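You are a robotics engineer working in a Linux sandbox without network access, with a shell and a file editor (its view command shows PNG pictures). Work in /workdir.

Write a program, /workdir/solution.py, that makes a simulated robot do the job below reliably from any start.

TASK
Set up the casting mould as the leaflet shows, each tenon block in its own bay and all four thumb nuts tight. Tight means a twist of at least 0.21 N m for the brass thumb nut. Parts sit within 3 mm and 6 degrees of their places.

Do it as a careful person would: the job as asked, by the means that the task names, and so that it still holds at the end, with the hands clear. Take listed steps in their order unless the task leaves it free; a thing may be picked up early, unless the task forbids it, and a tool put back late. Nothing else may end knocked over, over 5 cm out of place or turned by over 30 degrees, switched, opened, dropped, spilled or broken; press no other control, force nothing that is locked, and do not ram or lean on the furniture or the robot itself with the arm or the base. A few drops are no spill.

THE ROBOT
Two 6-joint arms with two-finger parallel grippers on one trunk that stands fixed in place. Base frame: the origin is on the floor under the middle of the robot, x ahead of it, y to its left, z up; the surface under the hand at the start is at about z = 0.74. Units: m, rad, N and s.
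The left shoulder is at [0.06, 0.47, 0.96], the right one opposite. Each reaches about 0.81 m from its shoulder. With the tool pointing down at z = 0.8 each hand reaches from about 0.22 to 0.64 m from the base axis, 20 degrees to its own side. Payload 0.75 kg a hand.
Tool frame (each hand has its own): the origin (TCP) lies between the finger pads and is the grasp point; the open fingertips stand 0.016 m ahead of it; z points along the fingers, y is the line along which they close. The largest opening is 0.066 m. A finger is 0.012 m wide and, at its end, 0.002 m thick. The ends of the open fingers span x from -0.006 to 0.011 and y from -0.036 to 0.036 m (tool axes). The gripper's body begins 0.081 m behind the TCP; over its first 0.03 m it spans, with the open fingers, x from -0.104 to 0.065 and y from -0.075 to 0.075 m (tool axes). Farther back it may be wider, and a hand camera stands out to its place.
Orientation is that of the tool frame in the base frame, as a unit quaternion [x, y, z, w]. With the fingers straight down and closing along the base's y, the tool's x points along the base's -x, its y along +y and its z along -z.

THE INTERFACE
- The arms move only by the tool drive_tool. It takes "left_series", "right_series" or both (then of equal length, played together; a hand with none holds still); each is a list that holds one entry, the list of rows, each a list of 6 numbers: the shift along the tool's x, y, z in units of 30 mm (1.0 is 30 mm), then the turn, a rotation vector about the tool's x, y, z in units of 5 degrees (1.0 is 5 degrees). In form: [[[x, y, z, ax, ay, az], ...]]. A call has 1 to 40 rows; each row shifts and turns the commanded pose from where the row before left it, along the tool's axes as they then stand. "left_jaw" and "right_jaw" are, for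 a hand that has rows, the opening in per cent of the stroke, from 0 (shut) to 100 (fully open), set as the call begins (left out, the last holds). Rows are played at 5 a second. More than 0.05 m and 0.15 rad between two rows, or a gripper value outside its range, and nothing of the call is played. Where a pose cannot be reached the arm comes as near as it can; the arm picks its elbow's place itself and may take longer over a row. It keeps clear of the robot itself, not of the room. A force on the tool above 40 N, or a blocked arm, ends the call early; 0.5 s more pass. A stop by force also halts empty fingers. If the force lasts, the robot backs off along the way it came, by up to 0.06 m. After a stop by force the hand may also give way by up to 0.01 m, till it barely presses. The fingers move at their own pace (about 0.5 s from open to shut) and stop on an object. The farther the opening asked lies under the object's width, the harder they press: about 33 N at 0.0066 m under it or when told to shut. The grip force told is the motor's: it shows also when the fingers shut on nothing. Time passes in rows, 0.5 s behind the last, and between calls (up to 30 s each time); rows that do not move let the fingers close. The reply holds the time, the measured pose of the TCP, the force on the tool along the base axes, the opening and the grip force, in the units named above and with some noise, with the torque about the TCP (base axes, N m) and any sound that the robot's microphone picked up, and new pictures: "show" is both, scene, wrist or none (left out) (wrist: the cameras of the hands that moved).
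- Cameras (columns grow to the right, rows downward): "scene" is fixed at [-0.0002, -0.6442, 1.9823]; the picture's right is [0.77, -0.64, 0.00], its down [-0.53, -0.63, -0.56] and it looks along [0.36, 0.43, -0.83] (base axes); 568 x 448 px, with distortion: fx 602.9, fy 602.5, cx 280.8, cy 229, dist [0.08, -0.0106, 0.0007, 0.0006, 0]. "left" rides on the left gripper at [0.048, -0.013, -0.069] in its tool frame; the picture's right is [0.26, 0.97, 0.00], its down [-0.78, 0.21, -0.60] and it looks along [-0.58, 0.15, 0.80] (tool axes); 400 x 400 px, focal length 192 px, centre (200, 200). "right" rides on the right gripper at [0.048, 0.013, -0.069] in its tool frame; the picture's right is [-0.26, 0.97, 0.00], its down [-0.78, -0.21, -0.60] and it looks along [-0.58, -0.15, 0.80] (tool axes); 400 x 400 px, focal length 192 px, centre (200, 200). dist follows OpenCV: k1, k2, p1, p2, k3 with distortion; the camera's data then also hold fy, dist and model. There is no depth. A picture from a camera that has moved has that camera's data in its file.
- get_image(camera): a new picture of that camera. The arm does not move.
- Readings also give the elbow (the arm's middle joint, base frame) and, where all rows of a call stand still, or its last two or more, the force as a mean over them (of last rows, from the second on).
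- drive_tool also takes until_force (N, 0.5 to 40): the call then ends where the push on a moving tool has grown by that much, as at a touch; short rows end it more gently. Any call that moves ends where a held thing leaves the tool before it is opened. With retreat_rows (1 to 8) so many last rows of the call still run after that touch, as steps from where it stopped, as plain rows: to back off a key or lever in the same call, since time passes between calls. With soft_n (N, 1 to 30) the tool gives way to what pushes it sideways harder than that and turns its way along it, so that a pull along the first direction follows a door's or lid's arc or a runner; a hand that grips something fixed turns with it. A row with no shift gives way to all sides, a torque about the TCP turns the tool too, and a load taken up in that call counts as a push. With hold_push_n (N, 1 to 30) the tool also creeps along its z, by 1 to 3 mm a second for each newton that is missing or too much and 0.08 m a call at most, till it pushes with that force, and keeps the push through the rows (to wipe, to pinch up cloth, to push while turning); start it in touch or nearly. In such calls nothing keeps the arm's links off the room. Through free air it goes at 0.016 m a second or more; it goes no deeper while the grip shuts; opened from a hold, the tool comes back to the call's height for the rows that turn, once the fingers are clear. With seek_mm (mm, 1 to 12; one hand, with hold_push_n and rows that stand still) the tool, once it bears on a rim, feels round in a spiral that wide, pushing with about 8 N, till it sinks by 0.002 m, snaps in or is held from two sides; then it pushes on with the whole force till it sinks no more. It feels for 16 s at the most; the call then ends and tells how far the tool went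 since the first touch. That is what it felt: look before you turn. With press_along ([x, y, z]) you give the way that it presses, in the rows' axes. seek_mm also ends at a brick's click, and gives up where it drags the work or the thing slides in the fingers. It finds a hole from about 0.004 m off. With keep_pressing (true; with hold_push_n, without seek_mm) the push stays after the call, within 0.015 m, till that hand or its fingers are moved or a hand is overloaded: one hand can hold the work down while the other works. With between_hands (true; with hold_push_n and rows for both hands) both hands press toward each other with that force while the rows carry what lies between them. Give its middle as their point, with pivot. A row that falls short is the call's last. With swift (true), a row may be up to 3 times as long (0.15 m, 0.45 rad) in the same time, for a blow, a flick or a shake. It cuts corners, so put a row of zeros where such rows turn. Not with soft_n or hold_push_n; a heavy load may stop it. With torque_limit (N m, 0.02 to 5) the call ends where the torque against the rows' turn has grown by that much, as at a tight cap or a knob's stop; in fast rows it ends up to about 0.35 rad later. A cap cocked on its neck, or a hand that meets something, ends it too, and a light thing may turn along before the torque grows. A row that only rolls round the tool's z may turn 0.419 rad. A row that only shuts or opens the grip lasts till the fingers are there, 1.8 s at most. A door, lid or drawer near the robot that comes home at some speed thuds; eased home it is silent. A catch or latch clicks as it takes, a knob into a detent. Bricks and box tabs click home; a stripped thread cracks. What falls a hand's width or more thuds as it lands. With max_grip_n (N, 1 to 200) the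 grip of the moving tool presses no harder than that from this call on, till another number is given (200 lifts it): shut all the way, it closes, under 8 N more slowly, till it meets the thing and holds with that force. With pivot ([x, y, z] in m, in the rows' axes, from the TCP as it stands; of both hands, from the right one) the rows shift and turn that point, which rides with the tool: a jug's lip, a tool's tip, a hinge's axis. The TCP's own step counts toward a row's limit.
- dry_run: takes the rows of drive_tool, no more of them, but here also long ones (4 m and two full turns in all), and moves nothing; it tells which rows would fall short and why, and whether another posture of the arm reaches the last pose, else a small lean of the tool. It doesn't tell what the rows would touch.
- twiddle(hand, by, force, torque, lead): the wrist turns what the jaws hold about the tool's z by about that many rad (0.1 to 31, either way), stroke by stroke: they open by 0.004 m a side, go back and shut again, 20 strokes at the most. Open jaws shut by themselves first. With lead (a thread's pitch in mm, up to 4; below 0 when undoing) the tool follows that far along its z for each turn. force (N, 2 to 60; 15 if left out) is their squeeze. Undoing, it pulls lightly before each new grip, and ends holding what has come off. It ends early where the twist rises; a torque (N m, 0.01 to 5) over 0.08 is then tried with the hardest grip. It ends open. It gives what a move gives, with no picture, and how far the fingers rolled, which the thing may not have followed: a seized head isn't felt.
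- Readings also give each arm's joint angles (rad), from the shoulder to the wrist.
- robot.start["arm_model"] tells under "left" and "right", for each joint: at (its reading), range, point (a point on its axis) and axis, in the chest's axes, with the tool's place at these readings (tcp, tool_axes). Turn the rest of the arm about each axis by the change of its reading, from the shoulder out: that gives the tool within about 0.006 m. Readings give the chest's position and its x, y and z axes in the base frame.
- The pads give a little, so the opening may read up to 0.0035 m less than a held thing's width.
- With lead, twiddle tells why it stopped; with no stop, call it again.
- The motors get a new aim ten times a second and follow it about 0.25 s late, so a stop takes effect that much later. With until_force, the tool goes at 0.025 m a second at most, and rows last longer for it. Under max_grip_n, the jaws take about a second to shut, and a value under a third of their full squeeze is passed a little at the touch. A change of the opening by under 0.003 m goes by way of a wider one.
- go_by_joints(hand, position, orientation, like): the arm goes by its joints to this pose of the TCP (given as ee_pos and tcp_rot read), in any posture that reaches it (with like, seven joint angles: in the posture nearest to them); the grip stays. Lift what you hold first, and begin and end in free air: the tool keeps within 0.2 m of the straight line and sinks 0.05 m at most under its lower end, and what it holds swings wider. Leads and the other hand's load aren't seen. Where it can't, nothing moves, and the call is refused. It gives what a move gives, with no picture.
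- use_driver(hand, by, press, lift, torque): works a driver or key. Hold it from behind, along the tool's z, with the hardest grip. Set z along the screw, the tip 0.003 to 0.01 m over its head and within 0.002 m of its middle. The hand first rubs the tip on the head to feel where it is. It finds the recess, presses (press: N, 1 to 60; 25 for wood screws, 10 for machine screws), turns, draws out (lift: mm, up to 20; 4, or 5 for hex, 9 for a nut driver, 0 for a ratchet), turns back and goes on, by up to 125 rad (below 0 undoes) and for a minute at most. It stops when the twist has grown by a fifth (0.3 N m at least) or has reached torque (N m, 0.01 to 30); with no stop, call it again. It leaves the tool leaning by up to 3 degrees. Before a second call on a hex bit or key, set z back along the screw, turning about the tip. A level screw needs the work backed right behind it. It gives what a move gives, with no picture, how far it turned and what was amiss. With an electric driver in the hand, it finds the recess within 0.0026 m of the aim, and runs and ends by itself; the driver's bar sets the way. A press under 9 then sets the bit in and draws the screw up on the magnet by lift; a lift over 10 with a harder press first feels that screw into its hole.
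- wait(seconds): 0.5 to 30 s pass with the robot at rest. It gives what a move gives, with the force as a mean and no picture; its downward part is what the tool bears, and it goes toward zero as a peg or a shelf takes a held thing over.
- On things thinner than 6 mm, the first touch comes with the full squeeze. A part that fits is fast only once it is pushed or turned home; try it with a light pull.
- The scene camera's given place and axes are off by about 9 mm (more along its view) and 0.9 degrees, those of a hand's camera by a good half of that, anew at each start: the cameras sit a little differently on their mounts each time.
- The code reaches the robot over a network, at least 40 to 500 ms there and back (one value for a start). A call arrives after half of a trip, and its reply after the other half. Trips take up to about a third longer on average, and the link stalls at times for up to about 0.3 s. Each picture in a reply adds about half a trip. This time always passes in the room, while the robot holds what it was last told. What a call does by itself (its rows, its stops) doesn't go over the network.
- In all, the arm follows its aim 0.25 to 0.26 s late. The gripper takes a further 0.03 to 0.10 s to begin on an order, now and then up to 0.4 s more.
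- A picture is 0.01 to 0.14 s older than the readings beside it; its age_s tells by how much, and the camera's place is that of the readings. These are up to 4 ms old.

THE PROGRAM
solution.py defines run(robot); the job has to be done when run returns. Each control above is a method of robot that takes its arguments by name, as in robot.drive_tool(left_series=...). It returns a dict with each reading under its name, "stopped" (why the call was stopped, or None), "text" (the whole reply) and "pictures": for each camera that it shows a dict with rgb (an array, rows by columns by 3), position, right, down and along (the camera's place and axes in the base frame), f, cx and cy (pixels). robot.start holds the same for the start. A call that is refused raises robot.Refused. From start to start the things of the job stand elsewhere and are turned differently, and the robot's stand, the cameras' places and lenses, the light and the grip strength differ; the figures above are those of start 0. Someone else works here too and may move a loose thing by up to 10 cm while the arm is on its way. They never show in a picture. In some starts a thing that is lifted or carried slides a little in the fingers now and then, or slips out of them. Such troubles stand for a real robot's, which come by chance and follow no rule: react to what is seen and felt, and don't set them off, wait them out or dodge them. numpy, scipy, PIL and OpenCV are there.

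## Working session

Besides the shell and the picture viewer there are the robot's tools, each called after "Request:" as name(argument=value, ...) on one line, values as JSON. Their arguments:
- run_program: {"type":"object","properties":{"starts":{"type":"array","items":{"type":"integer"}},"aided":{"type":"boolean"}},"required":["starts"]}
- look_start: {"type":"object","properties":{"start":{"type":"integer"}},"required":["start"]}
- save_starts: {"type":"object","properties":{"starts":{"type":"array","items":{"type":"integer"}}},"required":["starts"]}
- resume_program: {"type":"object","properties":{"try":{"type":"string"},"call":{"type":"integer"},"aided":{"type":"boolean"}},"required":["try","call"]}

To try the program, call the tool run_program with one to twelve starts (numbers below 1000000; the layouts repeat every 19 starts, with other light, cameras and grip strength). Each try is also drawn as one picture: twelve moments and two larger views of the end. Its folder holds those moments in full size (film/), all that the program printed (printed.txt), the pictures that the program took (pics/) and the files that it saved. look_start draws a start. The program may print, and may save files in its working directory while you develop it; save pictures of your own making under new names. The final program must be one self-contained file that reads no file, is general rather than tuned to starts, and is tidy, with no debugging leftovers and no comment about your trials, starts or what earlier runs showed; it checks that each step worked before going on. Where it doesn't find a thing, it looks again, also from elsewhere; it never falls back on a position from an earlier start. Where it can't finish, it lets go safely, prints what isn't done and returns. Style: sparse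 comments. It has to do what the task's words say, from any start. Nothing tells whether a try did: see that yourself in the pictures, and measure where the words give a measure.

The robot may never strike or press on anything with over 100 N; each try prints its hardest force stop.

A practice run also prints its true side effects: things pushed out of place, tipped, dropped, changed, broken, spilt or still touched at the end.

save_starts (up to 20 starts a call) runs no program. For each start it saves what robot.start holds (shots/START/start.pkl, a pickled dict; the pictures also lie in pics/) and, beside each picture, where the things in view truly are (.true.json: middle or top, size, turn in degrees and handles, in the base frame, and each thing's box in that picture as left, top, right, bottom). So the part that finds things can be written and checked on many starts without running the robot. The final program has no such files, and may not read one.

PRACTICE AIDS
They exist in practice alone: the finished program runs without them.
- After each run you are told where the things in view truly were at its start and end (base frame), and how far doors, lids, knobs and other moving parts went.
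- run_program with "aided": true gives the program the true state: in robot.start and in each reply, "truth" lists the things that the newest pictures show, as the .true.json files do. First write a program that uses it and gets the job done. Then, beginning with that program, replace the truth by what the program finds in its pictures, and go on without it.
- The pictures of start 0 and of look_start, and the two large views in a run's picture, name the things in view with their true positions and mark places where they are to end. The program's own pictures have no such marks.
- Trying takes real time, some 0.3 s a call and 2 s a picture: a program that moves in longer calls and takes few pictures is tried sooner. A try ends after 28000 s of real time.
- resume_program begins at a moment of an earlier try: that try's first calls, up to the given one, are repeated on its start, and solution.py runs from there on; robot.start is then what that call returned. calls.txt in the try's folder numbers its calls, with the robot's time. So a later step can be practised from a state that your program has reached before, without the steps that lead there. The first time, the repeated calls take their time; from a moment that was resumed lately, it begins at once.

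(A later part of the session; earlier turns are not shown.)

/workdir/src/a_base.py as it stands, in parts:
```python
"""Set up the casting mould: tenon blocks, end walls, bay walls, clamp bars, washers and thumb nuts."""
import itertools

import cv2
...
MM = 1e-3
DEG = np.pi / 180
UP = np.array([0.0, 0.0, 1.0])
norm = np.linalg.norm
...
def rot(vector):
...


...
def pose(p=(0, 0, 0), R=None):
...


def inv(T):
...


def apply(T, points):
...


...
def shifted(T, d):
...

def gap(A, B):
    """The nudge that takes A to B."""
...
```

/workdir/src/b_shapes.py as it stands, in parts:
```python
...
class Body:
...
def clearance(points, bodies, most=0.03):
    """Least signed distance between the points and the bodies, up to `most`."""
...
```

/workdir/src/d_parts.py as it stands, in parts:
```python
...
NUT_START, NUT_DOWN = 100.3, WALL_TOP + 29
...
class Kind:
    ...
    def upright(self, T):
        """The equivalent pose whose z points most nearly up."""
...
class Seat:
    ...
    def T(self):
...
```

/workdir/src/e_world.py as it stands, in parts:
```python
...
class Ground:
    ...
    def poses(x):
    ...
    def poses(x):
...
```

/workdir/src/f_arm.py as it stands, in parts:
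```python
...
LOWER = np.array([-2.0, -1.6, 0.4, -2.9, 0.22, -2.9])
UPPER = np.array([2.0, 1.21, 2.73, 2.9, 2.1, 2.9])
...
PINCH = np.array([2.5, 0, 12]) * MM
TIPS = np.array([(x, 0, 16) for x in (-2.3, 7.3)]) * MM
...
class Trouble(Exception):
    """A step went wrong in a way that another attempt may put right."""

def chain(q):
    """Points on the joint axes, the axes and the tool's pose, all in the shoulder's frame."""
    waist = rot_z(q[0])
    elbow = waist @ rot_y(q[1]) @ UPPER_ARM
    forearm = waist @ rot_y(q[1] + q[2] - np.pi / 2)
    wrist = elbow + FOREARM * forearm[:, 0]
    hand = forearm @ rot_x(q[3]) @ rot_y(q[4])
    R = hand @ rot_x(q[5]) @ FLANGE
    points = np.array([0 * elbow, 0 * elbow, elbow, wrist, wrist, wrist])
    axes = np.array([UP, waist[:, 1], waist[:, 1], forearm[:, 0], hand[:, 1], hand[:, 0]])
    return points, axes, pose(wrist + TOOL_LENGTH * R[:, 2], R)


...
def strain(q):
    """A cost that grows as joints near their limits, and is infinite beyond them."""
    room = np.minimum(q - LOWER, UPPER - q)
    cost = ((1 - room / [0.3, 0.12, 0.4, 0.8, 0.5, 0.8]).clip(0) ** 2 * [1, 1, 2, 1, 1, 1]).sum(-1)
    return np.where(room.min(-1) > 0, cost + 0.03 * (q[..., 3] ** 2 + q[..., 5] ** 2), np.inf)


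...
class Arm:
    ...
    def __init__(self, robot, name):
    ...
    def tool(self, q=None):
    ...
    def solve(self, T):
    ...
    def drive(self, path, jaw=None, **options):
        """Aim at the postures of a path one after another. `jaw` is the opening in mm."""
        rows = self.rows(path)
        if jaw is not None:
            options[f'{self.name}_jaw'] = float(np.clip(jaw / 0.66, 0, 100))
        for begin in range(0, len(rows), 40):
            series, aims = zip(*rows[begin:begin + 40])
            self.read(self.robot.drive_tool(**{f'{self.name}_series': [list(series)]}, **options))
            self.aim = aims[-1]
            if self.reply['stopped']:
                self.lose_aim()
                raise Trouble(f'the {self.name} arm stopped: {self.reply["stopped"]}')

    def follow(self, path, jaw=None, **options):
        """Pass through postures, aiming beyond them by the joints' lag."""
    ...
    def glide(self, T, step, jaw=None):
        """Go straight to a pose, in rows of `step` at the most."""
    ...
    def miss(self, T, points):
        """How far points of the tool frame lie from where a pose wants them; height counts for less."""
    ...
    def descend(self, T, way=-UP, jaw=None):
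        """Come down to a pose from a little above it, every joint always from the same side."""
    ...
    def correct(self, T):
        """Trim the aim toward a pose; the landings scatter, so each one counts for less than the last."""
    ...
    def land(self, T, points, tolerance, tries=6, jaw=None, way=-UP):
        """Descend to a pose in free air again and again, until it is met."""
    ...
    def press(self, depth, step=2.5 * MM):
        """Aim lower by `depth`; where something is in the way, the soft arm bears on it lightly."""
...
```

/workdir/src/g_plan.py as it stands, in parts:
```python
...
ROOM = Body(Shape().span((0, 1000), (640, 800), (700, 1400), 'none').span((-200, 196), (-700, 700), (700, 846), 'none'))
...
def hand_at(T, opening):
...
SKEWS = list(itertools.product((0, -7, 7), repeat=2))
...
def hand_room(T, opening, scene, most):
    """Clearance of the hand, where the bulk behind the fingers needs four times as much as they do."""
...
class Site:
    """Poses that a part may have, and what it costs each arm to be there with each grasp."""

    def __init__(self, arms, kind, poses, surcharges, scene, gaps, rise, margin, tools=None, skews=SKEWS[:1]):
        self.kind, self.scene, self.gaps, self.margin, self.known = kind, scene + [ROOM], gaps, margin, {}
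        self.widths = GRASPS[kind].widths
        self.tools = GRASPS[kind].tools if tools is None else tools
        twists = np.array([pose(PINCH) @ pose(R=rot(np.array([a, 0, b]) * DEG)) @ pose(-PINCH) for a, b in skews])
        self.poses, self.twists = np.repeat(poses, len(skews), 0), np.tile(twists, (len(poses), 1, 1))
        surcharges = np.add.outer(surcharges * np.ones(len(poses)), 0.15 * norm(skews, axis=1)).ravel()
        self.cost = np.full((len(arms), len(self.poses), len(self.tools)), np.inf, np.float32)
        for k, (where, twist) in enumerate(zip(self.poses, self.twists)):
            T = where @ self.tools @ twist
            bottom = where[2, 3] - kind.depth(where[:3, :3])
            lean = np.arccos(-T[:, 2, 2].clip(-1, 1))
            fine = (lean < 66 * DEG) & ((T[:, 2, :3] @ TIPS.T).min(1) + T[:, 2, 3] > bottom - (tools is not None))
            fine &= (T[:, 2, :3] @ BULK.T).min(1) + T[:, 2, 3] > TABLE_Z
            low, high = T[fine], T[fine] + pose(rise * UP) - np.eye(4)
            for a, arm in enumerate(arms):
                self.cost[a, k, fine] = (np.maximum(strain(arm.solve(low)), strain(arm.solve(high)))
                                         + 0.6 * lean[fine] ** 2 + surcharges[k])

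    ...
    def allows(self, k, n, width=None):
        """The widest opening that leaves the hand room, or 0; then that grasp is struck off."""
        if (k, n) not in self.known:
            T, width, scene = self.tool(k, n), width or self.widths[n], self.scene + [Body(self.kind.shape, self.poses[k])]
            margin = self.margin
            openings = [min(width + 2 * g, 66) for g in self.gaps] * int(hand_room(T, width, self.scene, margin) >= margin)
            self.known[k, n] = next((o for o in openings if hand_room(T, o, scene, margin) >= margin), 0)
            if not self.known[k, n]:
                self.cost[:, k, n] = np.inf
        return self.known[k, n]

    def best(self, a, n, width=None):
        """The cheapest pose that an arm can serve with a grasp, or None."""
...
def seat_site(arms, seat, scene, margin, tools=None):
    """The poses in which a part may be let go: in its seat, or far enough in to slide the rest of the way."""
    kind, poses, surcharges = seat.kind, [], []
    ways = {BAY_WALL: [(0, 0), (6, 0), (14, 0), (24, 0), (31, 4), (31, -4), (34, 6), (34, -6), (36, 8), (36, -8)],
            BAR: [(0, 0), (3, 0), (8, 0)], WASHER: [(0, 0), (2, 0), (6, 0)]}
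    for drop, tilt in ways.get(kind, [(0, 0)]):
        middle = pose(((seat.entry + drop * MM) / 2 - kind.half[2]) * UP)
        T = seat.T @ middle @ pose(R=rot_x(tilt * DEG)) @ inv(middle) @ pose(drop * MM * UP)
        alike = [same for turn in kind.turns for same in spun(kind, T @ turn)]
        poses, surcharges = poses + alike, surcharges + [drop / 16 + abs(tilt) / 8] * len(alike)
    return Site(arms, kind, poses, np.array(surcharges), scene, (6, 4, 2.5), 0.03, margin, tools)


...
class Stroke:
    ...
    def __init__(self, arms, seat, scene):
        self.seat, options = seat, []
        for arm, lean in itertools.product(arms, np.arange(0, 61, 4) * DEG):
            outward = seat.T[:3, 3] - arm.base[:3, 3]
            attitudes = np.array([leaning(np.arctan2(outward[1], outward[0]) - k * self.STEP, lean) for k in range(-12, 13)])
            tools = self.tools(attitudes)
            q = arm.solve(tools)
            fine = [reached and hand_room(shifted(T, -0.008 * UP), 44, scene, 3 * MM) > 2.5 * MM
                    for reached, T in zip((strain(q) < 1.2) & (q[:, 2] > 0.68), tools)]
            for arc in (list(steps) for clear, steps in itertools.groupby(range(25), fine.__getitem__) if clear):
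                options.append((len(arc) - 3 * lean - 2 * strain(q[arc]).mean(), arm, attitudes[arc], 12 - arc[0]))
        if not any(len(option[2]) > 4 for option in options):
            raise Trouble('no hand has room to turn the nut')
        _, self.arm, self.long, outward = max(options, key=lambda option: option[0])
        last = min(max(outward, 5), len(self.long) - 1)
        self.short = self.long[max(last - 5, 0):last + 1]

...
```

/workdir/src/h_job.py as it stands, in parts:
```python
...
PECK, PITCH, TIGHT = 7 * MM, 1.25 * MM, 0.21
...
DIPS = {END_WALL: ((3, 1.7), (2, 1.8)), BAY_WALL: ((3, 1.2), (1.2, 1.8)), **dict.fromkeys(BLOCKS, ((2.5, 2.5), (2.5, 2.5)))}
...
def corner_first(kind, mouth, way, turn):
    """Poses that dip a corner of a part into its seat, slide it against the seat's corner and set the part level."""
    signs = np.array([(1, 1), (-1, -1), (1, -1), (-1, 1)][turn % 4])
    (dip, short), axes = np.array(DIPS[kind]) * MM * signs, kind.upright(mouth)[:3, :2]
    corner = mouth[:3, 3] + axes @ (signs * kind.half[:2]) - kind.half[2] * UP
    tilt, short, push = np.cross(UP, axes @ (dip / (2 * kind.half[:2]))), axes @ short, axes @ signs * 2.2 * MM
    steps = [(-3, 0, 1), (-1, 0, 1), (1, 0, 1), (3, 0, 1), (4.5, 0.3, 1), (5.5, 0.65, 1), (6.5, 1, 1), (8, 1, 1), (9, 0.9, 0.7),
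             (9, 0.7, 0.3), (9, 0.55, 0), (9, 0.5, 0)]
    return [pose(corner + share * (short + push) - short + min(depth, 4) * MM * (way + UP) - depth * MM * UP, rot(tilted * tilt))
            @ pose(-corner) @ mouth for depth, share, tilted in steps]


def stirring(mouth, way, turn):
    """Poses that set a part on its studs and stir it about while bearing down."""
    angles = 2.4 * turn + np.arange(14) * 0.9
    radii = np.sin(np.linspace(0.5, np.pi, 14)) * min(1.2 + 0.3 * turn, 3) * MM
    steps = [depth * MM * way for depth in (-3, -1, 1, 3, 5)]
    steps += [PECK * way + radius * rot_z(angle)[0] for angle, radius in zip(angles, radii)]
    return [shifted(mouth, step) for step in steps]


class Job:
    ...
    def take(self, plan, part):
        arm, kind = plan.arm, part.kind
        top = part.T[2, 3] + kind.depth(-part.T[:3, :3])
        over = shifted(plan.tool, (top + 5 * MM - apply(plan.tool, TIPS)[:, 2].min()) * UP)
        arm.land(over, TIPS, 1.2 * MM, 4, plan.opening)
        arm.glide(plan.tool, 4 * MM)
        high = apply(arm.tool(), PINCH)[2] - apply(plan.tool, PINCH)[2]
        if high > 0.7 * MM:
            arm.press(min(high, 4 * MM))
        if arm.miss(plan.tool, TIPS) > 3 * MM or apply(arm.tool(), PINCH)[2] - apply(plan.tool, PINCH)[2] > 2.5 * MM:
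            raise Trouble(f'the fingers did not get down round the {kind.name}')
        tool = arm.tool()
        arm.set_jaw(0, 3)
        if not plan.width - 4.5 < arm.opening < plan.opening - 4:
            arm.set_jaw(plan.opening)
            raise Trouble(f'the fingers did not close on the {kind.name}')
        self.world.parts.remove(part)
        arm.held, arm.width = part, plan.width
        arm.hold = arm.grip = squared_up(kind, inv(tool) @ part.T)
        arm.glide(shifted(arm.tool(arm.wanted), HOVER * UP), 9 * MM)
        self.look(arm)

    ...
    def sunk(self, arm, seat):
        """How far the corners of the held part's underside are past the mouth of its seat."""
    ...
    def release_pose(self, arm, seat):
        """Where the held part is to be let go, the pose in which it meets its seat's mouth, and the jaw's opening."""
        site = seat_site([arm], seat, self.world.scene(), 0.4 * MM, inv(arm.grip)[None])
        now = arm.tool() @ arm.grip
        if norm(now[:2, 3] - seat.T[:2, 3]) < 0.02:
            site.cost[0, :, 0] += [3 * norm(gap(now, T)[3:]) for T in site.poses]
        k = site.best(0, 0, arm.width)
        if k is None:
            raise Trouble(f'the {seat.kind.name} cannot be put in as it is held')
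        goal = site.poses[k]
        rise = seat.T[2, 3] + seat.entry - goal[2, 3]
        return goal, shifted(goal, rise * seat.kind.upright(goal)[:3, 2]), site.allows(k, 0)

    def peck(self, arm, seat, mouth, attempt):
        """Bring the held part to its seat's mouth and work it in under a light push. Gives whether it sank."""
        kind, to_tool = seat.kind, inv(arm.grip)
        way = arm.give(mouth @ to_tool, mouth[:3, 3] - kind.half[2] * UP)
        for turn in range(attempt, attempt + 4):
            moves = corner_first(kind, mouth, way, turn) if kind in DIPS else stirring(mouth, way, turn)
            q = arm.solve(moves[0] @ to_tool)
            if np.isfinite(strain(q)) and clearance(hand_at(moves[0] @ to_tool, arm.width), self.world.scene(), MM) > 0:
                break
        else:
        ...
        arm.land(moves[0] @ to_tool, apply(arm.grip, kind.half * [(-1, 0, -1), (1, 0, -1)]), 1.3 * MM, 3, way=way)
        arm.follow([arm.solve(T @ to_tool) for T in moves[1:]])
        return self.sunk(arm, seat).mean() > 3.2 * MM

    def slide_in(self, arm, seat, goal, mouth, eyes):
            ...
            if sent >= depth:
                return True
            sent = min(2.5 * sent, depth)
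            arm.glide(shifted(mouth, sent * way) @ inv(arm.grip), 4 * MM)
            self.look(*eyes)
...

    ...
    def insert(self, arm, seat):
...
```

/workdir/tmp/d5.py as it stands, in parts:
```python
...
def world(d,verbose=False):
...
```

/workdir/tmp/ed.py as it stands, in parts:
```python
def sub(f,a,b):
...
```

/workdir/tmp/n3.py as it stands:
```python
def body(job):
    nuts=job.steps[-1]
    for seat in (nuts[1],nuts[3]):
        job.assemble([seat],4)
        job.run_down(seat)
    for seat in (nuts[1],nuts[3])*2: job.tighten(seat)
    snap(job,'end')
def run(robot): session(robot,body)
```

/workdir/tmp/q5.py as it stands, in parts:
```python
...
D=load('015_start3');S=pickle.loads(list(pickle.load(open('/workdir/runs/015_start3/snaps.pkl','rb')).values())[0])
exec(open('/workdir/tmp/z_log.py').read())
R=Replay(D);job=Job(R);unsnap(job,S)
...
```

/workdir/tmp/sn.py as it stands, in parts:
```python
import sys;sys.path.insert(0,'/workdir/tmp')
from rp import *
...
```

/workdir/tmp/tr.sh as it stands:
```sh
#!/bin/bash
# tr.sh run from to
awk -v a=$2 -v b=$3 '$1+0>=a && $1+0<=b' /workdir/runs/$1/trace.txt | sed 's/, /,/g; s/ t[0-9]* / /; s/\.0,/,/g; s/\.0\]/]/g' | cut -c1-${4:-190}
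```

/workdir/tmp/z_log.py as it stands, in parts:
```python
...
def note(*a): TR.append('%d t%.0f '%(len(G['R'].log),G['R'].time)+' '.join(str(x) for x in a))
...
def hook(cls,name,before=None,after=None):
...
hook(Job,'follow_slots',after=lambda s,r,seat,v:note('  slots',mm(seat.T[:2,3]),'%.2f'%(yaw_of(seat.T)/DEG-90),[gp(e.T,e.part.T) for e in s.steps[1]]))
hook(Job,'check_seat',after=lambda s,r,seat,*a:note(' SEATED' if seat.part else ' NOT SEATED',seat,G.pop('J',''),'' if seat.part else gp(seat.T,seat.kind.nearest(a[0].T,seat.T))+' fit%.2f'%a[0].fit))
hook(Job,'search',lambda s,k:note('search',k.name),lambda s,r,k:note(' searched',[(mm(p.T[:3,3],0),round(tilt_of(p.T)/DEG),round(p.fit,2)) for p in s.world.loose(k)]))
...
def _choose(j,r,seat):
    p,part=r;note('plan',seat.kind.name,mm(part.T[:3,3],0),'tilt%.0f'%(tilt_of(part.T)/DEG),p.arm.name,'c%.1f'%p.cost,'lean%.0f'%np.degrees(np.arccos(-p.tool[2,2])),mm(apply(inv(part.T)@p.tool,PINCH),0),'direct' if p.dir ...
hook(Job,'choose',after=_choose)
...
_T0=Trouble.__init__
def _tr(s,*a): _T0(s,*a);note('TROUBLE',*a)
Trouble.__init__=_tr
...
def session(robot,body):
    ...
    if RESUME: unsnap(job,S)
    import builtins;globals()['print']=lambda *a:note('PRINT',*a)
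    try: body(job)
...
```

```bash
cd /workdir && cat > tmp/e.py <<'E'
import sys;sys.path.insert(0,'/workdir/tmp')
from ed import *
P='src/g_plan.py';H='src/h_job.py';A='src/f_arm.py'
sub(A,'''    """A cost that grows as joints near their limits, and is infinite beyond them."""
    room = np.minimum(q - LOWER, UPPER - q)
    cost = ((1 - room / [0.3, 0.12, 0.4, 0.8, 0.5, 0.8]).clip(0) ** 2 * [1, 1, 2, 1, 1, 1]).sum(-1)
''','''    """A cost that grows as joints near their limits, and is infinite beyond them."""
    room = np.minimum(q - LOWER, UPPER - q)
    cost = ((1 - room / [0.3, 0.12, 0.6, 0.8, 0.5, 0.8]).clip(0) ** 2 * [1, 1, 2.4, 1, 1, 1]).sum(-1)
''')
sub(P,"    def __init__(self, arms, kind, poses, surcharges, scene, gaps, rise, margin, tools=None, skews=SKEWS[:1]):\n        self.kind, self.scene, self.gaps, self.margin, self.known = kind, scene + [ROOM], gaps, margin, {}\n",
"    def __init__(self, arms, kind, poses, surcharges, scene, gaps, rise, margin, tools=None, skews=SKEWS[:1], sag=0.0):\n        self.kind, self.scene, self.gaps, self.margin, self.sag, self.known = kind, scene + [ROOM], gaps, margin, sag, {}\n")
sub(P,'''            T, width, scene = self.tool(k, n), width or self.widths[n], self.scene + [Body(self.kind.shape, self.poses[k])]
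            margin = self.margin
''','''            T, width, margin = shifted(self.tool(k, n), -self.sag * UP), width or self.widths[n], self.margin
            scene = self.scene + [Body(self.kind.shape, self.poses[k])]
''')
sub(P,"ways = {BAY_WALL: [(0, 0), (6, 0), (14, 0), (24, 0), (31, 4)","ways = {BAY_WALL: [(22, 0), (28, 0), (31, 4)")
sub(P,"in ways.get(kind, [(0, 0)]):","in ways.get(kind, [(0, 0), (1.5, 0)]):")
sub(P,"[drop / 16 + abs(tilt) / 8] * len(alike)","[abs(drop - 22 * (kind is BAY_WALL)) / 12 + abs(tilt) / 8] * len(alike)")
sub(P,"    return Site(arms, kind, poses, np.array(surcharges), scene, (6, 4, 2.5), 0.03, margin, tools)","    sag = 2.5 * MM * (margin > MM and not kind.is_round)\n    return Site(arms, kind, poses, np.array(surcharges), scene, (6, 4, 2.5), 0.03, margin, tools, sag=sag)")
sub(P,"np.arange(0, 61, 4) * DEG):\n            outward","np.arange(0, 69, 4) * DEG):\n            outward")
sub(P,"hand_room(shifted(T, -0.008 * UP), 44, scene, 3 * MM) > 2.5 * MM","hand_room(shifted(T, -lower * UP), 44, scene, 3 * MM) > 2 * MM")
sub(P,"        self.seat, options = seat, []\n","        self.seat, options, lower = seat, [], seat.place[2, 3] - (NUT_DOWN - 2) * MM\n")
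sub(P,"(strain(q) < 1.2) & (q[:, 2] > 0.68)","(strain(q) < 1.6) & (q[:, 2] > 0.7)")
sub(H,'''        site = seat_site([arm], seat, self.world.scene(), 0.4 * MM, inv(arm.grip)[None])
        now = arm.tool() @ arm.grip
        if norm(now[:2, 3] - seat.T[:2, 3]) < 0.02:
            site.cost[0, :, 0] += [3 * norm(gap(now, T)[3:]) for T in site.poses]
        k = site.best(0, 0, arm.width)
        if k is None:
            raise Trouble(f'the {seat.kind.name} cannot be put in as it is held')
        goal = site.poses[k]
        rise = seat.T[2, 3] + seat.entry - goal[2, 3]
        return goal, shifted(goal, rise * seat.kind.upright(goal)[:3, 2]), site.allows(k, 0)
''','''        now = arm.tool() @ arm.grip
        for margin in (0.4 * MM, -1.2 * MM):
            site = seat_site([arm], seat, self.world.scene(), margin, inv(arm.grip)[None])
            if norm(now[:2, 3] - seat.T[:2, 3]) < 0.02:
                site.cost[0, :, 0] += [3 * norm(gap(now, T)[3:]) for T in site.poses]
            k = site.best(0, 0, arm.width)
            if k is not None:
                goal = site.poses[k]
                rise = seat.T[2, 3] + seat.entry - goal[2, 3]
                return goal, shifted(goal, rise * seat.kind.upright(goal)[:3, 2]), site.allows(k, 0)
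        raise Trouble(f'the {seat.kind.name} cannot be put in as it is held')
''')
sub(H,"            if np.isfinite(strain(q)) and clearance(hand_at(moves[0] @ to_tool, arm.width), self.world.scene(), MM) > 0:\n                break",
"            easy = strain(q) < strain(arm.solve(mouth @ to_tool)) + 0.5\n            if easy and clearance(hand_at(moves[0] @ to_tool, arm.width), self.world.scene(), MM) > 0:\n                break")
sub(H,'''        arm.follow([arm.solve(T @ to_tool) for T in moves[1:]])
        return self.sunk(arm, seat).mean() > 3.2 * MM
''','''        with contextlib.suppress(Halted):
            arm.follow([arm.solve(T @ to_tool) for T in moves[1:]])
''')
sub(H,"work it in under a light push. Gives whether it sank.","work it in under a light push.")
sub(H,"axes @ short, axes @ signs * 2.2 * MM\n","axes @ short, axes @ (signs * pushes) * MM\n")
sub(H,"    (dip, short), axes = np.array(DIPS[kind]) * MM * signs, kind.upright(mouth)[:3, :2]\n","    (dip, short), axes = np.array(DIPS[kind]) * MM * signs, kind.upright(mouth)[:3, :2]\n    pushes = (1.0 if kind is BAY_WALL else 2.2, 2.2)\n")
sub(H,'''    steps = [(-3, 0, 1), (-1, 0, 1), (1, 0, 1), (3, 0, 1), (4.5, 0.3, 1), (5.5, 0.65, 1), (6.5, 1, 1), (8, 1, 1), (9, 0.9, 0.7),
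             (9, 0.7, 0.3), (9, 0.55, 0), (9, 0.5, 0)]
    return [pose(corner + share * (short + push) - short + min(depth, 4) * MM * (way + UP) - depth * MM * UP, rot(tilted * tilt))
            @ pose(-corner) @ mouth for depth, share, tilted in steps]
''','''    steps = [(-3, 0, 1), (-1, 0, 1), (1, 0, 1), (3, 0, 1), (4.5, 0.3, 1), (5.5, 0.65, 1), (6.5, 1, 1), (8, 1, 1), (9, 0.9, 0.7),
             (9, 0.7, 0.3), (9, 0.55, 0), (9, 0.5, 0)]
    return [pose(corner + share * (short + push) - short + min(depth, 1 + 3 * tilted) * MM * (way + UP) - depth * MM * UP,
                 rot(tilted * tilt)) @ pose(-corner) @ mouth for depth, share, tilted in steps]
''')
sub(H,"    return [shifted(mouth, step) for step in steps]","    return [shifted(mouth, step) for step in steps + [PECK * way - depth * MM * UP for depth in (1.5, 3)]]")
sub(H,'''            sent = min(2.5 * sent, depth)
            arm.glide(''','''            sent, astray = min(3 * sent, depth), gap(mouth, arm.tool() @ arm.grip)[:3]
            astray = (astray - way * (astray @ way)).clip(-5 * MM, 5 * MM)
            arm.trim = arm.trim + 0.5 * (arm.solve(shifted(arm.tool(), -astray)) - arm.q)
            arm.glide(''')
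sub(H,'''        arm.land(over, TIPS, 1.2 * MM, 4, plan.opening)
        arm.glide(plan.tool, 4 * MM)
        high = apply(arm.tool(), PINCH)[2] - apply(plan.tool, PINCH)[2]
        if high > 0.7 * MM:
            arm.press(min(high, 4 * MM))
        if arm.miss(plan.tool, TIPS) > 3 * MM or apply(arm.tool(), PINCH)[2] - apply(plan.tool, PINCH)[2] > 2.5 * MM:
            raise Trouble(f'the fingers did not get down round the {kind.name}')
''','''
        def height():
            return apply(arm.tool(), PINCH)[2] - apply(plan.tool, PINCH)[2]

        arm.land(over, TIPS, 1.2 * MM, 4, plan.opening)
        for tries in range(3):
            arm.glide(plan.tool, 4 * MM)
            if height() > 0.7 * MM:
                arm.press(min(height(), 4 * MM))
            if arm.miss(plan.tool, TIPS) < (2.2 + 0.5 * tries) * MM and -2.5 * MM < height() < 2.5 * MM:
                break
            if height() > 5 * MM or tries == 2:
                raise Trouble(f'the fingers did not get down round the {kind.name}')
            arm.landings = 1
            arm.correct(plan.tool)
            arm.glide(over, 6 * MM)
            arm.descend(over)
''')
sub(A,'''def chain(q):''','''class Halted(Trouble):
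    """The arm stopped on force."""


def chain(q):''')
sub(A,'''                raise Trouble(f'the {self.name} arm stopped: {self.reply["stopped"]}')''','''                why = self.reply['stopped']
                raise (Halted if 'force' in why else Trouble)(f'the {self.name} arm stopped: {why}')''')
sub('src/a_base.py',"import itertools\n","import contextlib\nimport itertools\n")
sub('tmp/z_log.py',"np.degrees(np.arccos(-p.tool[2,2]))","np.degrees(np.arccos(min(1,-p.tool[2,2])))")
sub('tmp/z_log.py',"def _tr(s,*a): _T0(s,*a);note('TROUBLE',*a)","def _tr(s,*a): _T0(s,*a);note('TROUBLE',*[str(x).replace('stopped: stopped','stopped').replace('the force on the tool passed its limit at','FORCE')[:80] for x in a])")
sub('tmp/z_log.py',"lambda *a:note('PRINT',*a)","lambda *a:None if 'mm on the plate:' in str(a[0]) else note('PRINT',*a)")
sub('tmp/z_log.py',"note(' SEATED' if seat.part","(seat.part and G.get('insp')) or note(' SEATED' if seat.part")
open('tmp/z_log.py','a').write("hook(Job,'inspect',lambda s:G.update(insp=1),lambda s,r:G.update(insp=0))\n")
E
python3 tmp/e.py; head -12 src/a_base.py; sed -n '/^def clearance/,/^def level_under/p' src/b_shapes.py; ./mk.sh tmp/z_log.py tmp/r.py tmp/n3.py
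```

```text
"""Set up the casting mould: tenon blocks, end walls, bay walls, clamp bars, washers and thumb nuts."""
import contextlib
import itertools

import cv2
import numpy as np
from scipy.linalg import block_diag
from scipy.spatial import ConvexHull
from scipy.spatial.transform import Rotation

MM = 1e-3
DEG = np.pi / 180
def clearance(points, bodies, most=0.03):
    """Least signed distance between the points and the bodies, up to `most`."""
    points = points.reshape(-1, 3)
    for body in bodies:
        shape = body.shape
        local = apply(inv(body.T), points)
        local = local[((local > shape.low - max(most, 0)) & (local < shape.high + max(most, 0))).all(1)]
        if len(local):
            for centre, axes, half, _ in shape.boxes:
                most = min(most, outside(np.abs((local - centre) @ axes) - half).min())
            for centre, radius, half, _, _ in shape.cylinders:
                e = local - centre
                most = min(most, outside(np.column_stack([np.hypot(e[:, 0], e[:, 1]) - radius,
                                                          np.abs(e[:, 2]) - half])).min())
            for planes, _ in shape.hulls:
                most = min(most, (local @ planes[:, :3].T + planes[:, 3]).max(1).min())
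    return most


def level_under(point, bodies):
```

Request:
resume_program(try="021_start1", call=613)

```text
start 1: the program ran to its end; ended at 1849 s after 307 calls; force stops 0; side effects: none; picture: runs/026_start1/film.png
truly, at the start (base frame, m): red tenon block middle [0.307, -0.15, 0.756], turned -5.0 degrees; green tenon block middle [0.391, -0.24, 0.768], turned 58.0 degrees; blue tenon block middle [0.521, -0.268, 0.768], turned -22.0 degrees; yellow end wall middle [0.581, 0.277, 0.775], turned -90.0 degrees; yellow end wall middle [0.628, 0.277, 0.775], turned -90.0 degrees; white bay wall middle [0.397, 0.277, 0.773], turned -90.0 degrees; white bay wall middle [0.442, 0.277, 0.773], turned -90.0 degrees; white bay wall middle [0.487, 0.277, 0.773], turned -90.0 degrees; white bay wall middle [0.532, 0.277, 0.773], turned -90.0 degrees; aluminium clamp bar middle [0.51, -0.127, 0.768], turned -90.0 degrees; aluminium clamp bar middle [0.51, -0.183, 0.768], turned -90.0 degrees; thick red washer middle [0.409, -0.327, 0.756], turned -58.0 degrees; thick red washer middle [0.497, -0.409, 0.744], turned 18.0 degrees; thick red washer middle [0.466, -0.333, 0.756], turned 65.0 degrees; thick red washer middle [0.425, -0.438, 0.744], turned -112.0 degrees; brass thumb nut middle [0.343, -0.377, 0.748], turned -104.0 degrees
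truly, at the end (base frame, m): red tenon block middle [0.449, 0.068, 0.785], turned 89.0 degrees; green tenon block middle [0.494, 0.068, 0.785], turned -91.0 degrees; blue tenon block middle [0.539, 0.067, 0.785], turned 89.0 degrees; yellow end wall middle [0.492, -0.062, 0.792], turned 179.0 degrees; yellow end wall middle [0.494, 0.105, 0.792], turned -1.0 degrees; white bay wall middle [0.424, 0.022, 0.795], turned -91.0 degrees; white bay wall middle [0.562, 0.02, 0.795], turned 89.0 degrees; white bay wall middle [0.47, 0.021, 0.795], turned -91.0 degrees; white bay wall middle [0.516, 0.021, 0.795], turned -91.0 degrees; aluminium clamp bar middle [0.494, 0.063, 0.822], turned -91.0 degrees; aluminium clamp bar middle [0.492, -0.019, 0.822], turned -91.0 degrees; thick red washer middle [0.399, 0.065, 0.832], turned 52.0 degrees; thick red washer middle [0.589, -0.021, 0.832], turned 110.0 degrees; thick red washer middle [0.589, 0.062, 0.832], turned 29.0 degrees; thick red washer middle [0.397, -0.019, 0.832], turned -57.0 degrees; brass thumb nut middle [0.343, -0.377, 0.748], turned -104.0 degrees
seated 17 troubles 0 cpu 21
```

```bash
cd /workdir; cat > tmp/tn.sh <<'E'
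/workdir/tmp/tr.sh $1 $2 $3 150 | sed 's/look#.* pl/pl/; s/ mm on the plate//; s/held\[[^]]*\]\[[^]]*\]/held/' | awk '/ pl \[/&&!/held/{p=$3;next}{print $0,(/gap/?p:"")}'
E
sh tmp/tn.sh 026_start1 0 600
```

```text
0 SNAP thumb nut at (96,-42) 
0 plan thumb nut [155,-423,-4] tilt0 right c1.0 lean40 [0,-0,2] direct 
2  confirm True fit0.66 [-0.1,0.8,-0.3][-0.1,0,0] 
5  land [2.4,1.5,1.1] 
9  pl [-0.6,-0.3,0.2] held [1.1,-0.2,0.1][-0,-0.2,0] at [152.2,-423.3,34.8] w28.5 
9  taken [0.9,-0.2,-1.2][0.1,-0.4,0.2] 
9 insert thumb nut at (96,-42) 
11  watch 2 [18,146,229] 
13  pl [-0.7,1,0.2] held [0.3,0.1,-0.4][-0.1,0,0.1] at [94.3,-38.3,125.6] w28.5 
13   sunk [-17.5,-17.6,-17.5,-17.6] 
16  land [1.9,2.3,2.4] 
17   peck 1 [-0.5,-1,-3.1][0.7,-0.7,-0.3] 
19  pl [-0.8,1,0.2] held [-0.1,0,0.2][0,0,-0] at [95.2,-40.9,105.1] w28.5 
19   sunk [2.9,2.8,3.1,2.9] 
22  pl [-0.8,1.2,0.2] held [-0.3,-0,-0][0.1,-3,-0.1] at [94.4,-39.9,114.6] w28.8 
24  land [1.5,0.4] 
25   peck 2 [-1.6,-3.3,-8.2][-0,-0.1,-0.3] 
27  pl [-1.8,-0.1,-0.5] held [-0.5,-0.1,0.6][-0,1,0] at [92.8,-45.9,100.1] w28.4 
27   sunk [7.9,8.1,7.8,7.9] 
30  pl [1.2,1.6,1.1] held [0.3,0.2,-0.4][-0.1,0.4,0.1] at [98.4,-38.4,100.3] w28. 
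30   in [7.7,7.8,7.5,7.7] 
35  SEATED thumb nut at (96,-42) [0.54,0.55][0.58,0.59]  
35 SNAP run thumb nut at (96,-42) 
35 NUT R /52 arc75 
38   gap 7.13 [0.3,-0] [1.4,1.5,1.1]
42  land [3.7,1.5,2.1,1.2] 
43   gap 7.2 [-0,0] [1.4,1.5,1.1]
45   turn 10 26 tw0.25 Mz0.12 F[-15,-18,5] w28.8 g16 end [1.3,-1.2,0.9] back [1.1,-0.8,0.3] 
47   turn 10 26 tw0.35 Mz0.20 F[-15,-20,3] w29.1 g19 end [0.6,-1.2,0] back [0.3,-1.2,0.2] 
49   turn 10 26 tw0.42 Mz0.27 F[-15,-20,3] w28.8 g15 end [0.9,-1.2,-0.3] back [1.1,-0.6,0.2] 
51   turn 10 26 tw0.34 Mz0.19 F[-13,-19,4] w29.4 g19 end [1.3,-1.5,-0.1] back [-0.6,0,0.3] 
53   turn 8 26 tw0.23 Mz0.15 F[-11,-14,4] w28.8 g15 end [1.7,-1,0] back [0.1,-0.5,0.4] 
54   gap 5.84 [-0,-0] [1.4,1.5,1.1]
56   turn 10 26 tw0.32 Mz0.17 F[-15,-20,4] w28.6 g16 end [1.6,-1.5,1.8] back [-0,-0.2,0.2] 
58   turn 10 26 tw0.31 Mz0.17 F[-15,-19,3] w29.4 g19 end [1.4,-1.5,-0.4] back [-0.8,0.1,0] 
60   turn 10 26 tw0.36 Mz0.22 F[-14,-18,3] w28.5 g15 end [2,-1.7,0] back [-0.8,0.3,0.1] 
62   turn 10 26 tw0.35 Mz0.20 F[-15,-20,4] w29.3 g19 end [1.7,-1.6,-0.5] back [0.3,-0.4,0.4] 
64   turn 8 26 tw0.21 Mz0.11 F[-15,-17,6] w28.9 g16 end [2,-0.9,0.2] back [0.5,-0.4,-0.3] 
65   gap 4.55 [-0.2,-0.1] [1.4,1.5,1.1]
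67   turn 10 26 tw0.36 Mz0.21 F[-16,-19,4] w28.4 g16 end [2.3,-1.5,0.3] back [0.4,-0.4,-0.1] 
69   turn 10 26 tw0.34 Mz0.19 F[-15,-19,4] w29.1 g19 end [2,-1.7,-0.3] back [0.1,0.2,0.8] 
71   turn 10 26 tw0.33 Mz0.18 F[-14,-19,3] w28.8 g16 end [2.7,-1.6,0.8] back [-1.2,1.2,1.3] 
73   turn 10 26 tw0.34 Mz0.19 F[-12,-19,4] w29.4 g19 end [2.5,-2,0.3] back [-0,0.5,1.1] 
75   turn 8 26 tw0.22 Mz0.14 F[-12,-14,4] w28.6 g15 end [3,-0.9,0.3] back [0.1,-0.2,0.1] 
76   gap 3.28 [0,-0.1] [1.4,1.5,1.1]
78   turn 10 26 tw0.28 Mz0.13 F[-16,-20,6] w28.6 g16 end [2,-1.7,1.1] back [-0.3,1,0.7] 
80   turn 10 26 tw0.28 Mz0.15 F[-12,-17,3] w29.4 g19 end [2,-1.9,-0.5] back [-0,-1,-0.8] 
82   turn 10 26 tw0.32 Mz0.16 F[-17,-20,4] w28.7 g16 end [2.6,-1.8,-1.4] back [0.2,-0.6,-1.5] 
84   turn 10 26 tw0.32 Mz0.17 F[-16,-20,5] w29.4 g18 end [1.7,-1.6,-2.1] back [0.5,-0.2,-0.3] 
86   turn 8 26 tw0.22 Mz0.13 F[-12,-16,5] w28.7 g16 end [2.3,-1,-0.2] back [-0.1,0.6,-0.5] 
87   gap 1.88 [0,-0.1] [1.4,1.5,1.1]
89   turn 10 26 tw0.32 Mz0.18 F[-14,-18,5] w28.9 g16 end [2.3,-1.9,0.5] back [-0.1,0.5,-0.4] 
91   turn 10 26 tw0.30 Mz0.16 F[-14,-18,2] w29.1 g20 end [1.9,-1.8,-0.9] back [-0,-1,-0.2] 
93   turn 10 26 tw0.32 Mz0.19 F[-13,-17,2] w28.9 g16 end [1.7,-1.7,-0.5] back [-0.2,0.5,-1] 
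95   turn 10 26 tw0.30 Mz0.15 F[-16,-19,4] w29.4 g20 end [2,-1.8,-1.5] back [-0,0.6,0.6] 
97   turn 2 26 tw0.23 Mz0.14 F[17,8,-4] w28.6 g16 end [0.4,0.5,-0.5] back [1,-1.3,0.3] 
98   gap 1.0 [-0.2,-0.1] [1.4,1.5,1.1]
100   turn 8 26 tw0.25 Mz0.16 F[-13,-15,5] w28.6 g17 end [3.1,-1.1,0.6] back [-0.2,0.7,-0.2] 
101   gap 0.6 [-0.1,-0.1] [1.4,1.5,1.1]
102 SNAP thumb nut at (-96,-42) 
102 plan thumb nut [-196,158,-4] tilt0 left c0.3 lean15 [-0,0,2] direct 
105  confirm True fit0.64 [0.5,0.5,-0.4][-0,0,0] 
108  land [7.7,1.6,0.9] 
113  pl [1.4,1.5,1.1] held [-0.6,0.6,-0.5][0,-0,-0] at [-197.1,160.4,38.4] w28.8 
113  taken [-0.5,0.6,-0.5][-0.1,-0.1,-0.4] 
113 insert thumb nut at (-96,-42) 
115  watch 2 [-70,-274,257] 
117  pl [0.8,0.5,0.6] held [0.7,-0.1,-1][0.1,1,-0] at [-91.7,-41.3,129.1] w28.8 
117   sunk [-21,-21,-21.3,-21.2] 
120  land [3.5,1.8,1] 
121   peck 1 [2.2,1.8,-0.3][-1.3,-0.7,0.6] 
123  pl [1,0.3,0.6] held [0.1,0.1,-0.2][0.1,0.2,-0] at [-92.1,-38.9,107.5] w28.7 
123   sunk [0.5,0.3,0.7,0.6] 
126  pl [0.9,0.4,0.7] held [0.1,0,-0.1][-0,-0.1,0] at [-91.4,-32.5,111.4] w28.7 
127  land [0.6] 
128   peck 2 [0.2,1,-0.1][-0.9,-0.8,0.3] 
130  pl [0.8,0.5,0.7] held [-0.1,-0.1,0.2][-0,-1,0] at [-94.1,-40.3,107.2] w28.7 
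130   sunk [0.7,0.5,1.1,1] 
133  pl [0.9,0.4,0.7] held [0,-0.2,-1.4][-0.1,-4.3,0] at [-91,-35.4,117.7] w28.4 
136  land [1.5,1.7,0.7] 
137   peck 3 [-1.4,-0.7,-7.2][-1.1,-0.6,-0.1] 
139  pl [0.6,0.8,0.5] held [-0.9,0.3,0.5][0.2,1.8,-0] at [-94.8,-42.1,100.3] w28.4 
139   sunk [7.7,7.7,7.6,7.6] 
142  pl [0.6,0.8,0.5] held [0.1,-0,-0.1][-0,2.5,0] at [-94.9,-41.9,100.6] w28.3 
142   in [7.5,7.7,7.1,7.3] 
147  SEATED thumb nut at (-96,-42) [0.5,0.49][0.54,0.54]  
147 SNAP run thumb nut at (-96,-42) 
147 NUT R /4 arc180 
150   gap 6.52 [0,0.4] [0.3,0.6,0.5]
153  land [3.2,2,0.7] 
154   gap 6.83 [0.2,0.5] [-0,1,0.8]
156   turn 24 26 tw0.02 Mz0.07 F[-15,-22,-1] w29.2 g19 end [0.8,-0.6,-2.3] back [-0.6,1.3,0.2] 
158   turn 24 26 tw0.04 Mz0.09 F[-15,-22,1] w28.8 g19 end [1.9,-1.2,-0.4] back [-0,0.8,1.1] 
159   gap 5.87 [0.1,0.3] [0.2,1.1,0.7]
161   turn 24 26 tw0.02 Mz0.07 F[-15,-22,2] w28.8 g18 end [1,-0.6,1] back [0.5,0.9,0] 
163   turn 24 26 tw0.07 Mz0.11 F[-15,-21,0] w28.6 g18 end [0.8,-0.2,-0.7] back [0.8,0.7,0.3] 
164   gap 4.5 [0.1,0.2] [0.4,1.4,0.6]
166   turn 24 26 tw0.07 Mz0.11 F[-14,-21,0] w28.7 g16 end [0.9,-0.4,-0.5] back [1.2,-0.6,-0.2] 
168   turn 24 26 tw0.01 Mz0.05 F[-15,-20,1] w28.5 g17 end [-0.3,0.7,-1] back [-0,-0.1,0.3] 
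169   gap 3.24 [0.1,0.3] [0.4,1.6,0.5]
171   turn 24 26 tw0.02 Mz0.07 F[-15,-22,2] w28.9 g16 end [0.9,-0.7,0.7] back [1.4,-0.3,0.7] 
173   turn 24 26 tw-0.01 Mz0.04 F[-16,-22,1] w28.7 g16 end [0.4,0.2,-0.4] back [0.9,-0,-1] 
174   gap 1.87 [0.1,0.3] [0.4,1.8,0.6]
176   turn 24 26 tw0.01 Mz0.06 F[-15,-21,1] w28.7 g16 end [0.2,-0.2,-0.5] back [0.3,0.3,-0.6] 
178   turn 18 26 tw-0.05 Mz-0.02 F[-14,-19,0] w28.4 g16 end [0.5,-0,-1.2] back [0.1,-0.1,-0.1] 
179   gap 0.83 [0,0.3] [0.6,2.1,0.5]
180 SNAP tighten thumb nut at (96,-42) 
180 NUT R /48 arc75 
182   gap 0.28 [0.5,-0.2] [0.6,2.1,0.5]
186  land [3.7,1.6,2.2,0.6] 
188   turn 5 42 tw0.03 Mz0.02 F[20,16,-8] w42.5 g0 end [-4.8,1.9,-4.7] back [1.1,-1.1,2] 
190   turn 5 42 tw-0.01 Mz-0.01 F[19,16,-7] w42.5 g0 end [-5,2.2,-5.6] back [0.4,-0.5,0.7] 
191   gap 0.81 [0.3,-0.2] [0.6,2.1,0.5]
193   turn 5 0 tw0.03 Mz0.02 F[20,15,-6] w28.2 g33 end [1,-1,0.7] back [0.3,-0.1,1.7] 
194   gap 0.82 [0.4,-0.2] [0.6,2.1,0.5]
196   turn 5 0 tw0.02 Mz0.01 F[24,19,-6] w28.3 g33 end [1.7,-0.5,0.9] back [1,0.3,0.8] 
197   gap 0.65 [0.3,-0.2] [0.6,2.1,0.5]
199   turn 5 0 tw-0.01 Mz-0.02 F[19,14,-4] w28.8 g33 end [1.1,-1.4,1.5] back [0,-0.3,-0.4] 
200   gap 0.48 [0.3,-0.2] [0.6,2.1,0.5]
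202   turn 5 0 tw0.01 Mz-0.01 F[21,15,-4] w28.5 g33 end [0.8,-1.2,-0.2] back [-0.1,0.2,-0.3] 
203   gap 0.28 [0.2,-0.2] [0.6,2.1,0.5]
205   turn 5 0 tw0.02 Mz0.00 F[24,18,-5] w29.1 g33 end [1.3,-0.9,-0] back [0.8,0.1,0.3] 
206   gap 0.05 [0.2,-0.2] [0.6,2.1,0.5]
208   turn 5 0 tw0.04 Mz0.03 F[23,18,-6] w28.0 g32 end [1.7,-0.8,1.1] back [-0,0.3,0.3] 
209   gap -0.1 [0.2,-0.2] [0.6,2.1,0.5]
211   turn 5 0 tw-0.02 Mz-0.03 F[23,17,-6] w28.3 g33 end [1.3,-1.2,0.3] back [-0.7,-0,-0.4] 
212   gap -0.07 [0.1,-0.2] [0.6,2.1,0.5]
214   turn 5 0 tw-0.00 Mz-0.02 F[16,10,-5] w29.0 g33 end [1.1,-1.1,0] back [-0.4,0.3,-0] 
215   gap -0.35 [-0,-0.2] [0.6,2.1,0.5]
217   turn 5 0 tw0.02 Mz0.00 F[23,17,-4] w28.6 g33 end [1.8,-0.6,1] back [-0.1,0.7,0.2] 
218   gap -0.52 [0.1,-0.2] [0.6,2.1,0.5]
220   turn 5 0 tw0.10 Mz0.09 F[12,9,-8] w28.3 g32 end [2,-0.3,1.1] back [0.1,-1.1,-0.1] 
221   gap -0.64 [-0.1,-0.2] [0.6,2.1,0.5]
223   turn 5 0 tw0.36 Mz0.35 F[20,14,-2] w28.8 g33 end [1.4,-1.3,0.6] back [0.5,-0.4,1.1] 
224   gap -0.68 [0,-0.2] [0.6,2.1,0.5]
226   turn 5 0 tw0.40 Mz0.38 F[20,13,-2] w28.6 g33 end [1,-1.5,1.2] back [-0.2,0.5,-0.5] 
227 NUT twist 0.39 
227 SNAP tighten thumb nut at (-96,-42) 
227 NUT R /4 arc180 
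229   gap 0.61 [0.1,0.2] [0.4,0.9,-0.2]
232  land [5.2,1.7,1] 
234   turn 5 42 tw0.01 Mz0.01 F[15,20,-2] w42.6 g0 end [-2.1,1.2,-3.9] back [-2.1,1.9,0.8] 
236   turn 5 42 tw0.01 Mz0.01 F[17,22,-2] w42.6 g0 end [-2.6,0.9,-4.3] back [-1.7,0.6,0.2] 
237   gap 0.66 [0.2,0.3] [0.3,0.8,-0.2]
239   turn 5 0 tw0.06 Mz0.06 F[16,21,1] w28.5 g33 end [0.3,-0.1,0.2] back [-1.2,0.1,-0.5] 
240   gap 0.57 [0.2,0.3] [0.1,0.8,-0.3]
242   turn 5 0 tw0.09 Mz0.09 F[13,16,0] w28.4 g33 end [-0.1,-0.6,-0.9] back [-0.6,0.5,0.2] 
243   gap 0.38 [0.2,0.3] [-0,0.7,-0.3]
245   turn 5 0 tw0.07 Mz0.07 F[18,20,0] w28.7 g33 end [0.5,0.3,0.2] back [-1.3,0.4,0.9] 
246   gap 0.3 [0.2,0.3] [-0.3,0.5,-0.3]
248   turn 5 0 tw0.12 Mz0.12 F[11,13,-1] w29.0 g33 end [0.4,0.3,0.7] back [-0.2,-0.3,-0.7] 
249   gap 0.16 [0.2,0.3] [-0.4,0.5,-0.4]
251   turn 5 0 tw0.15 Mz0.15 F[12,14,2] w29.1 g34 end [0.1,-0.3,-0.8] back [-0.8,-0.2,-0.6] 
252   gap 0.08 [0.2,0.3] [-0.5,0.4,-0.4]
254   turn 5 0 tw0.18 Mz0.18 F[15,20,0] w28.6 g33 end [0.4,-0,-0.5] back [0.5,-0.1,0.2] 
255   gap -0.03 [0.2,0.3] [-0.7,0.3,-0.4]
257   turn 5 0 tw0.20 Mz0.20 F[14,18,1] w28.0 g33 end [0.9,0.2,0.1] back [0.1,0.2,-0.5] 
258   gap -0.21 [0.2,0.3] [-0.4,0.5,-0.4]
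260   turn 5 0 tw0.24 Mz0.24 F[12,16,0] w28.1 g33 end [0.3,-0.1,-0.3] back [-0.5,-0.4,0.7] 
261   gap -0.22 [0.2,0.3] [-0.5,0.3,-0.5]
263   turn 5 0 tw0.26 Mz0.26 F[14,19,0] w27.9 g33 end [0.9,0.9,0.2] back [0.2,0.3,-0.4] 
264   gap -0.22 [0.2,0.3] [-0.7,0.2,-0.5]
266   turn 5 0 tw0.28 Mz0.28 F[8,10,0] w28.2 g33 end [0.6,0.5,-0.7] back [0.2,-0.4,-0.9] 
267   gap -0.4 [0.2,0.3] [-0.7,0.3,-0.5]
269   turn 5 0 tw0.31 Mz0.31 F[13,15,0] w28.1 g33 end [0.8,0.1,-1] back [0.6,-0.1,-0.2] 
270   gap -0.55 [0.2,0.3] [-0.7,0.2,-0.5]
272   turn 5 0 tw0.38 Mz0.38 F[15,18,0] w28.2 g33 end [0.8,0.5,-0.3] back [-0.3,0.2,0.3] 
273 NUT twist 0.36 
273 SNAP tighten thumb nut at (96,-42) 
273 NUT R /48 arc75 
275   gap -0.43 [0.2,-0] [-0.7,0.2,-0.5]
279  land [3.5,1.7,2.5,1.6] 
281   turn 5 42 tw-0.04 Mz-0.04 F[18,17,-6] w42.3 g0 end [-5,2,-7.4] back [0.3,-1,-0.7] 
283   turn 5 42 tw-0.01 Mz-0.01 F[20,16,-8] w42.3 g0 end [-5.1,3.2,-8.4] back [0.1,-0.6,0.1] 
284   gap -0.34 [0.1,-0] [-0.7,0.2,-0.5]
286   turn 5 0 tw0.34 Mz0.34 F[19,15,-3] w28.4 g33 end [0.2,-0.1,-0.3] back [-0.7,1.2,1] 
287   gap -0.19 [-0,-0] [-0.7,0.2,-0.5]
289   turn 5 0 tw0.47 Mz0.46 F[14,10,-5] w28.5 g33 end [0.6,-0.1,-0.4] back [0.2,-0.4,-0.7] 
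290 NUT twist 0.49 
290 SNAP tighten thumb nut at (-96,-42) 
290 NUT R /4 arc180 
292   gap -0.93 [0.1,0.3] [-0.9,-0,-0.6]
296  land [3.4,1.9,1.3,1] 
298   turn 5 42 tw-0.01 Mz-0.01 F[12,15,-2] w42.3 g0 end [-1.1,-0.2,-4.1] back [-1.2,0.4,-0.5] 
300   turn 5 42 tw-0.04 Mz-0.04 F[16,21,-3] w42.3 g0 end [-2.2,0.2,-3.9] back [-1.2,-0.7,-0.4] 
301   gap -0.61 [0.2,0.3] [-0.9,0.1,-0.6]
303   turn 5 0 tw0.44 Mz0.44 F[13,16,-3] w28.3 g33 end [0.1,-0.2,-1] back [-0.6,0.4,0.2] 
304   gap -0.88 [0.2,0.3] [-1.2,0,-0.7]
306   turn 5 0 tw0.27 Mz0.27 F[17,20,0] w28.2 g33 end [1.1,1,0.1] back [-0.2,0.2,-0.5] 
307 NUT twist 0.29 
307 SNAP end 
```

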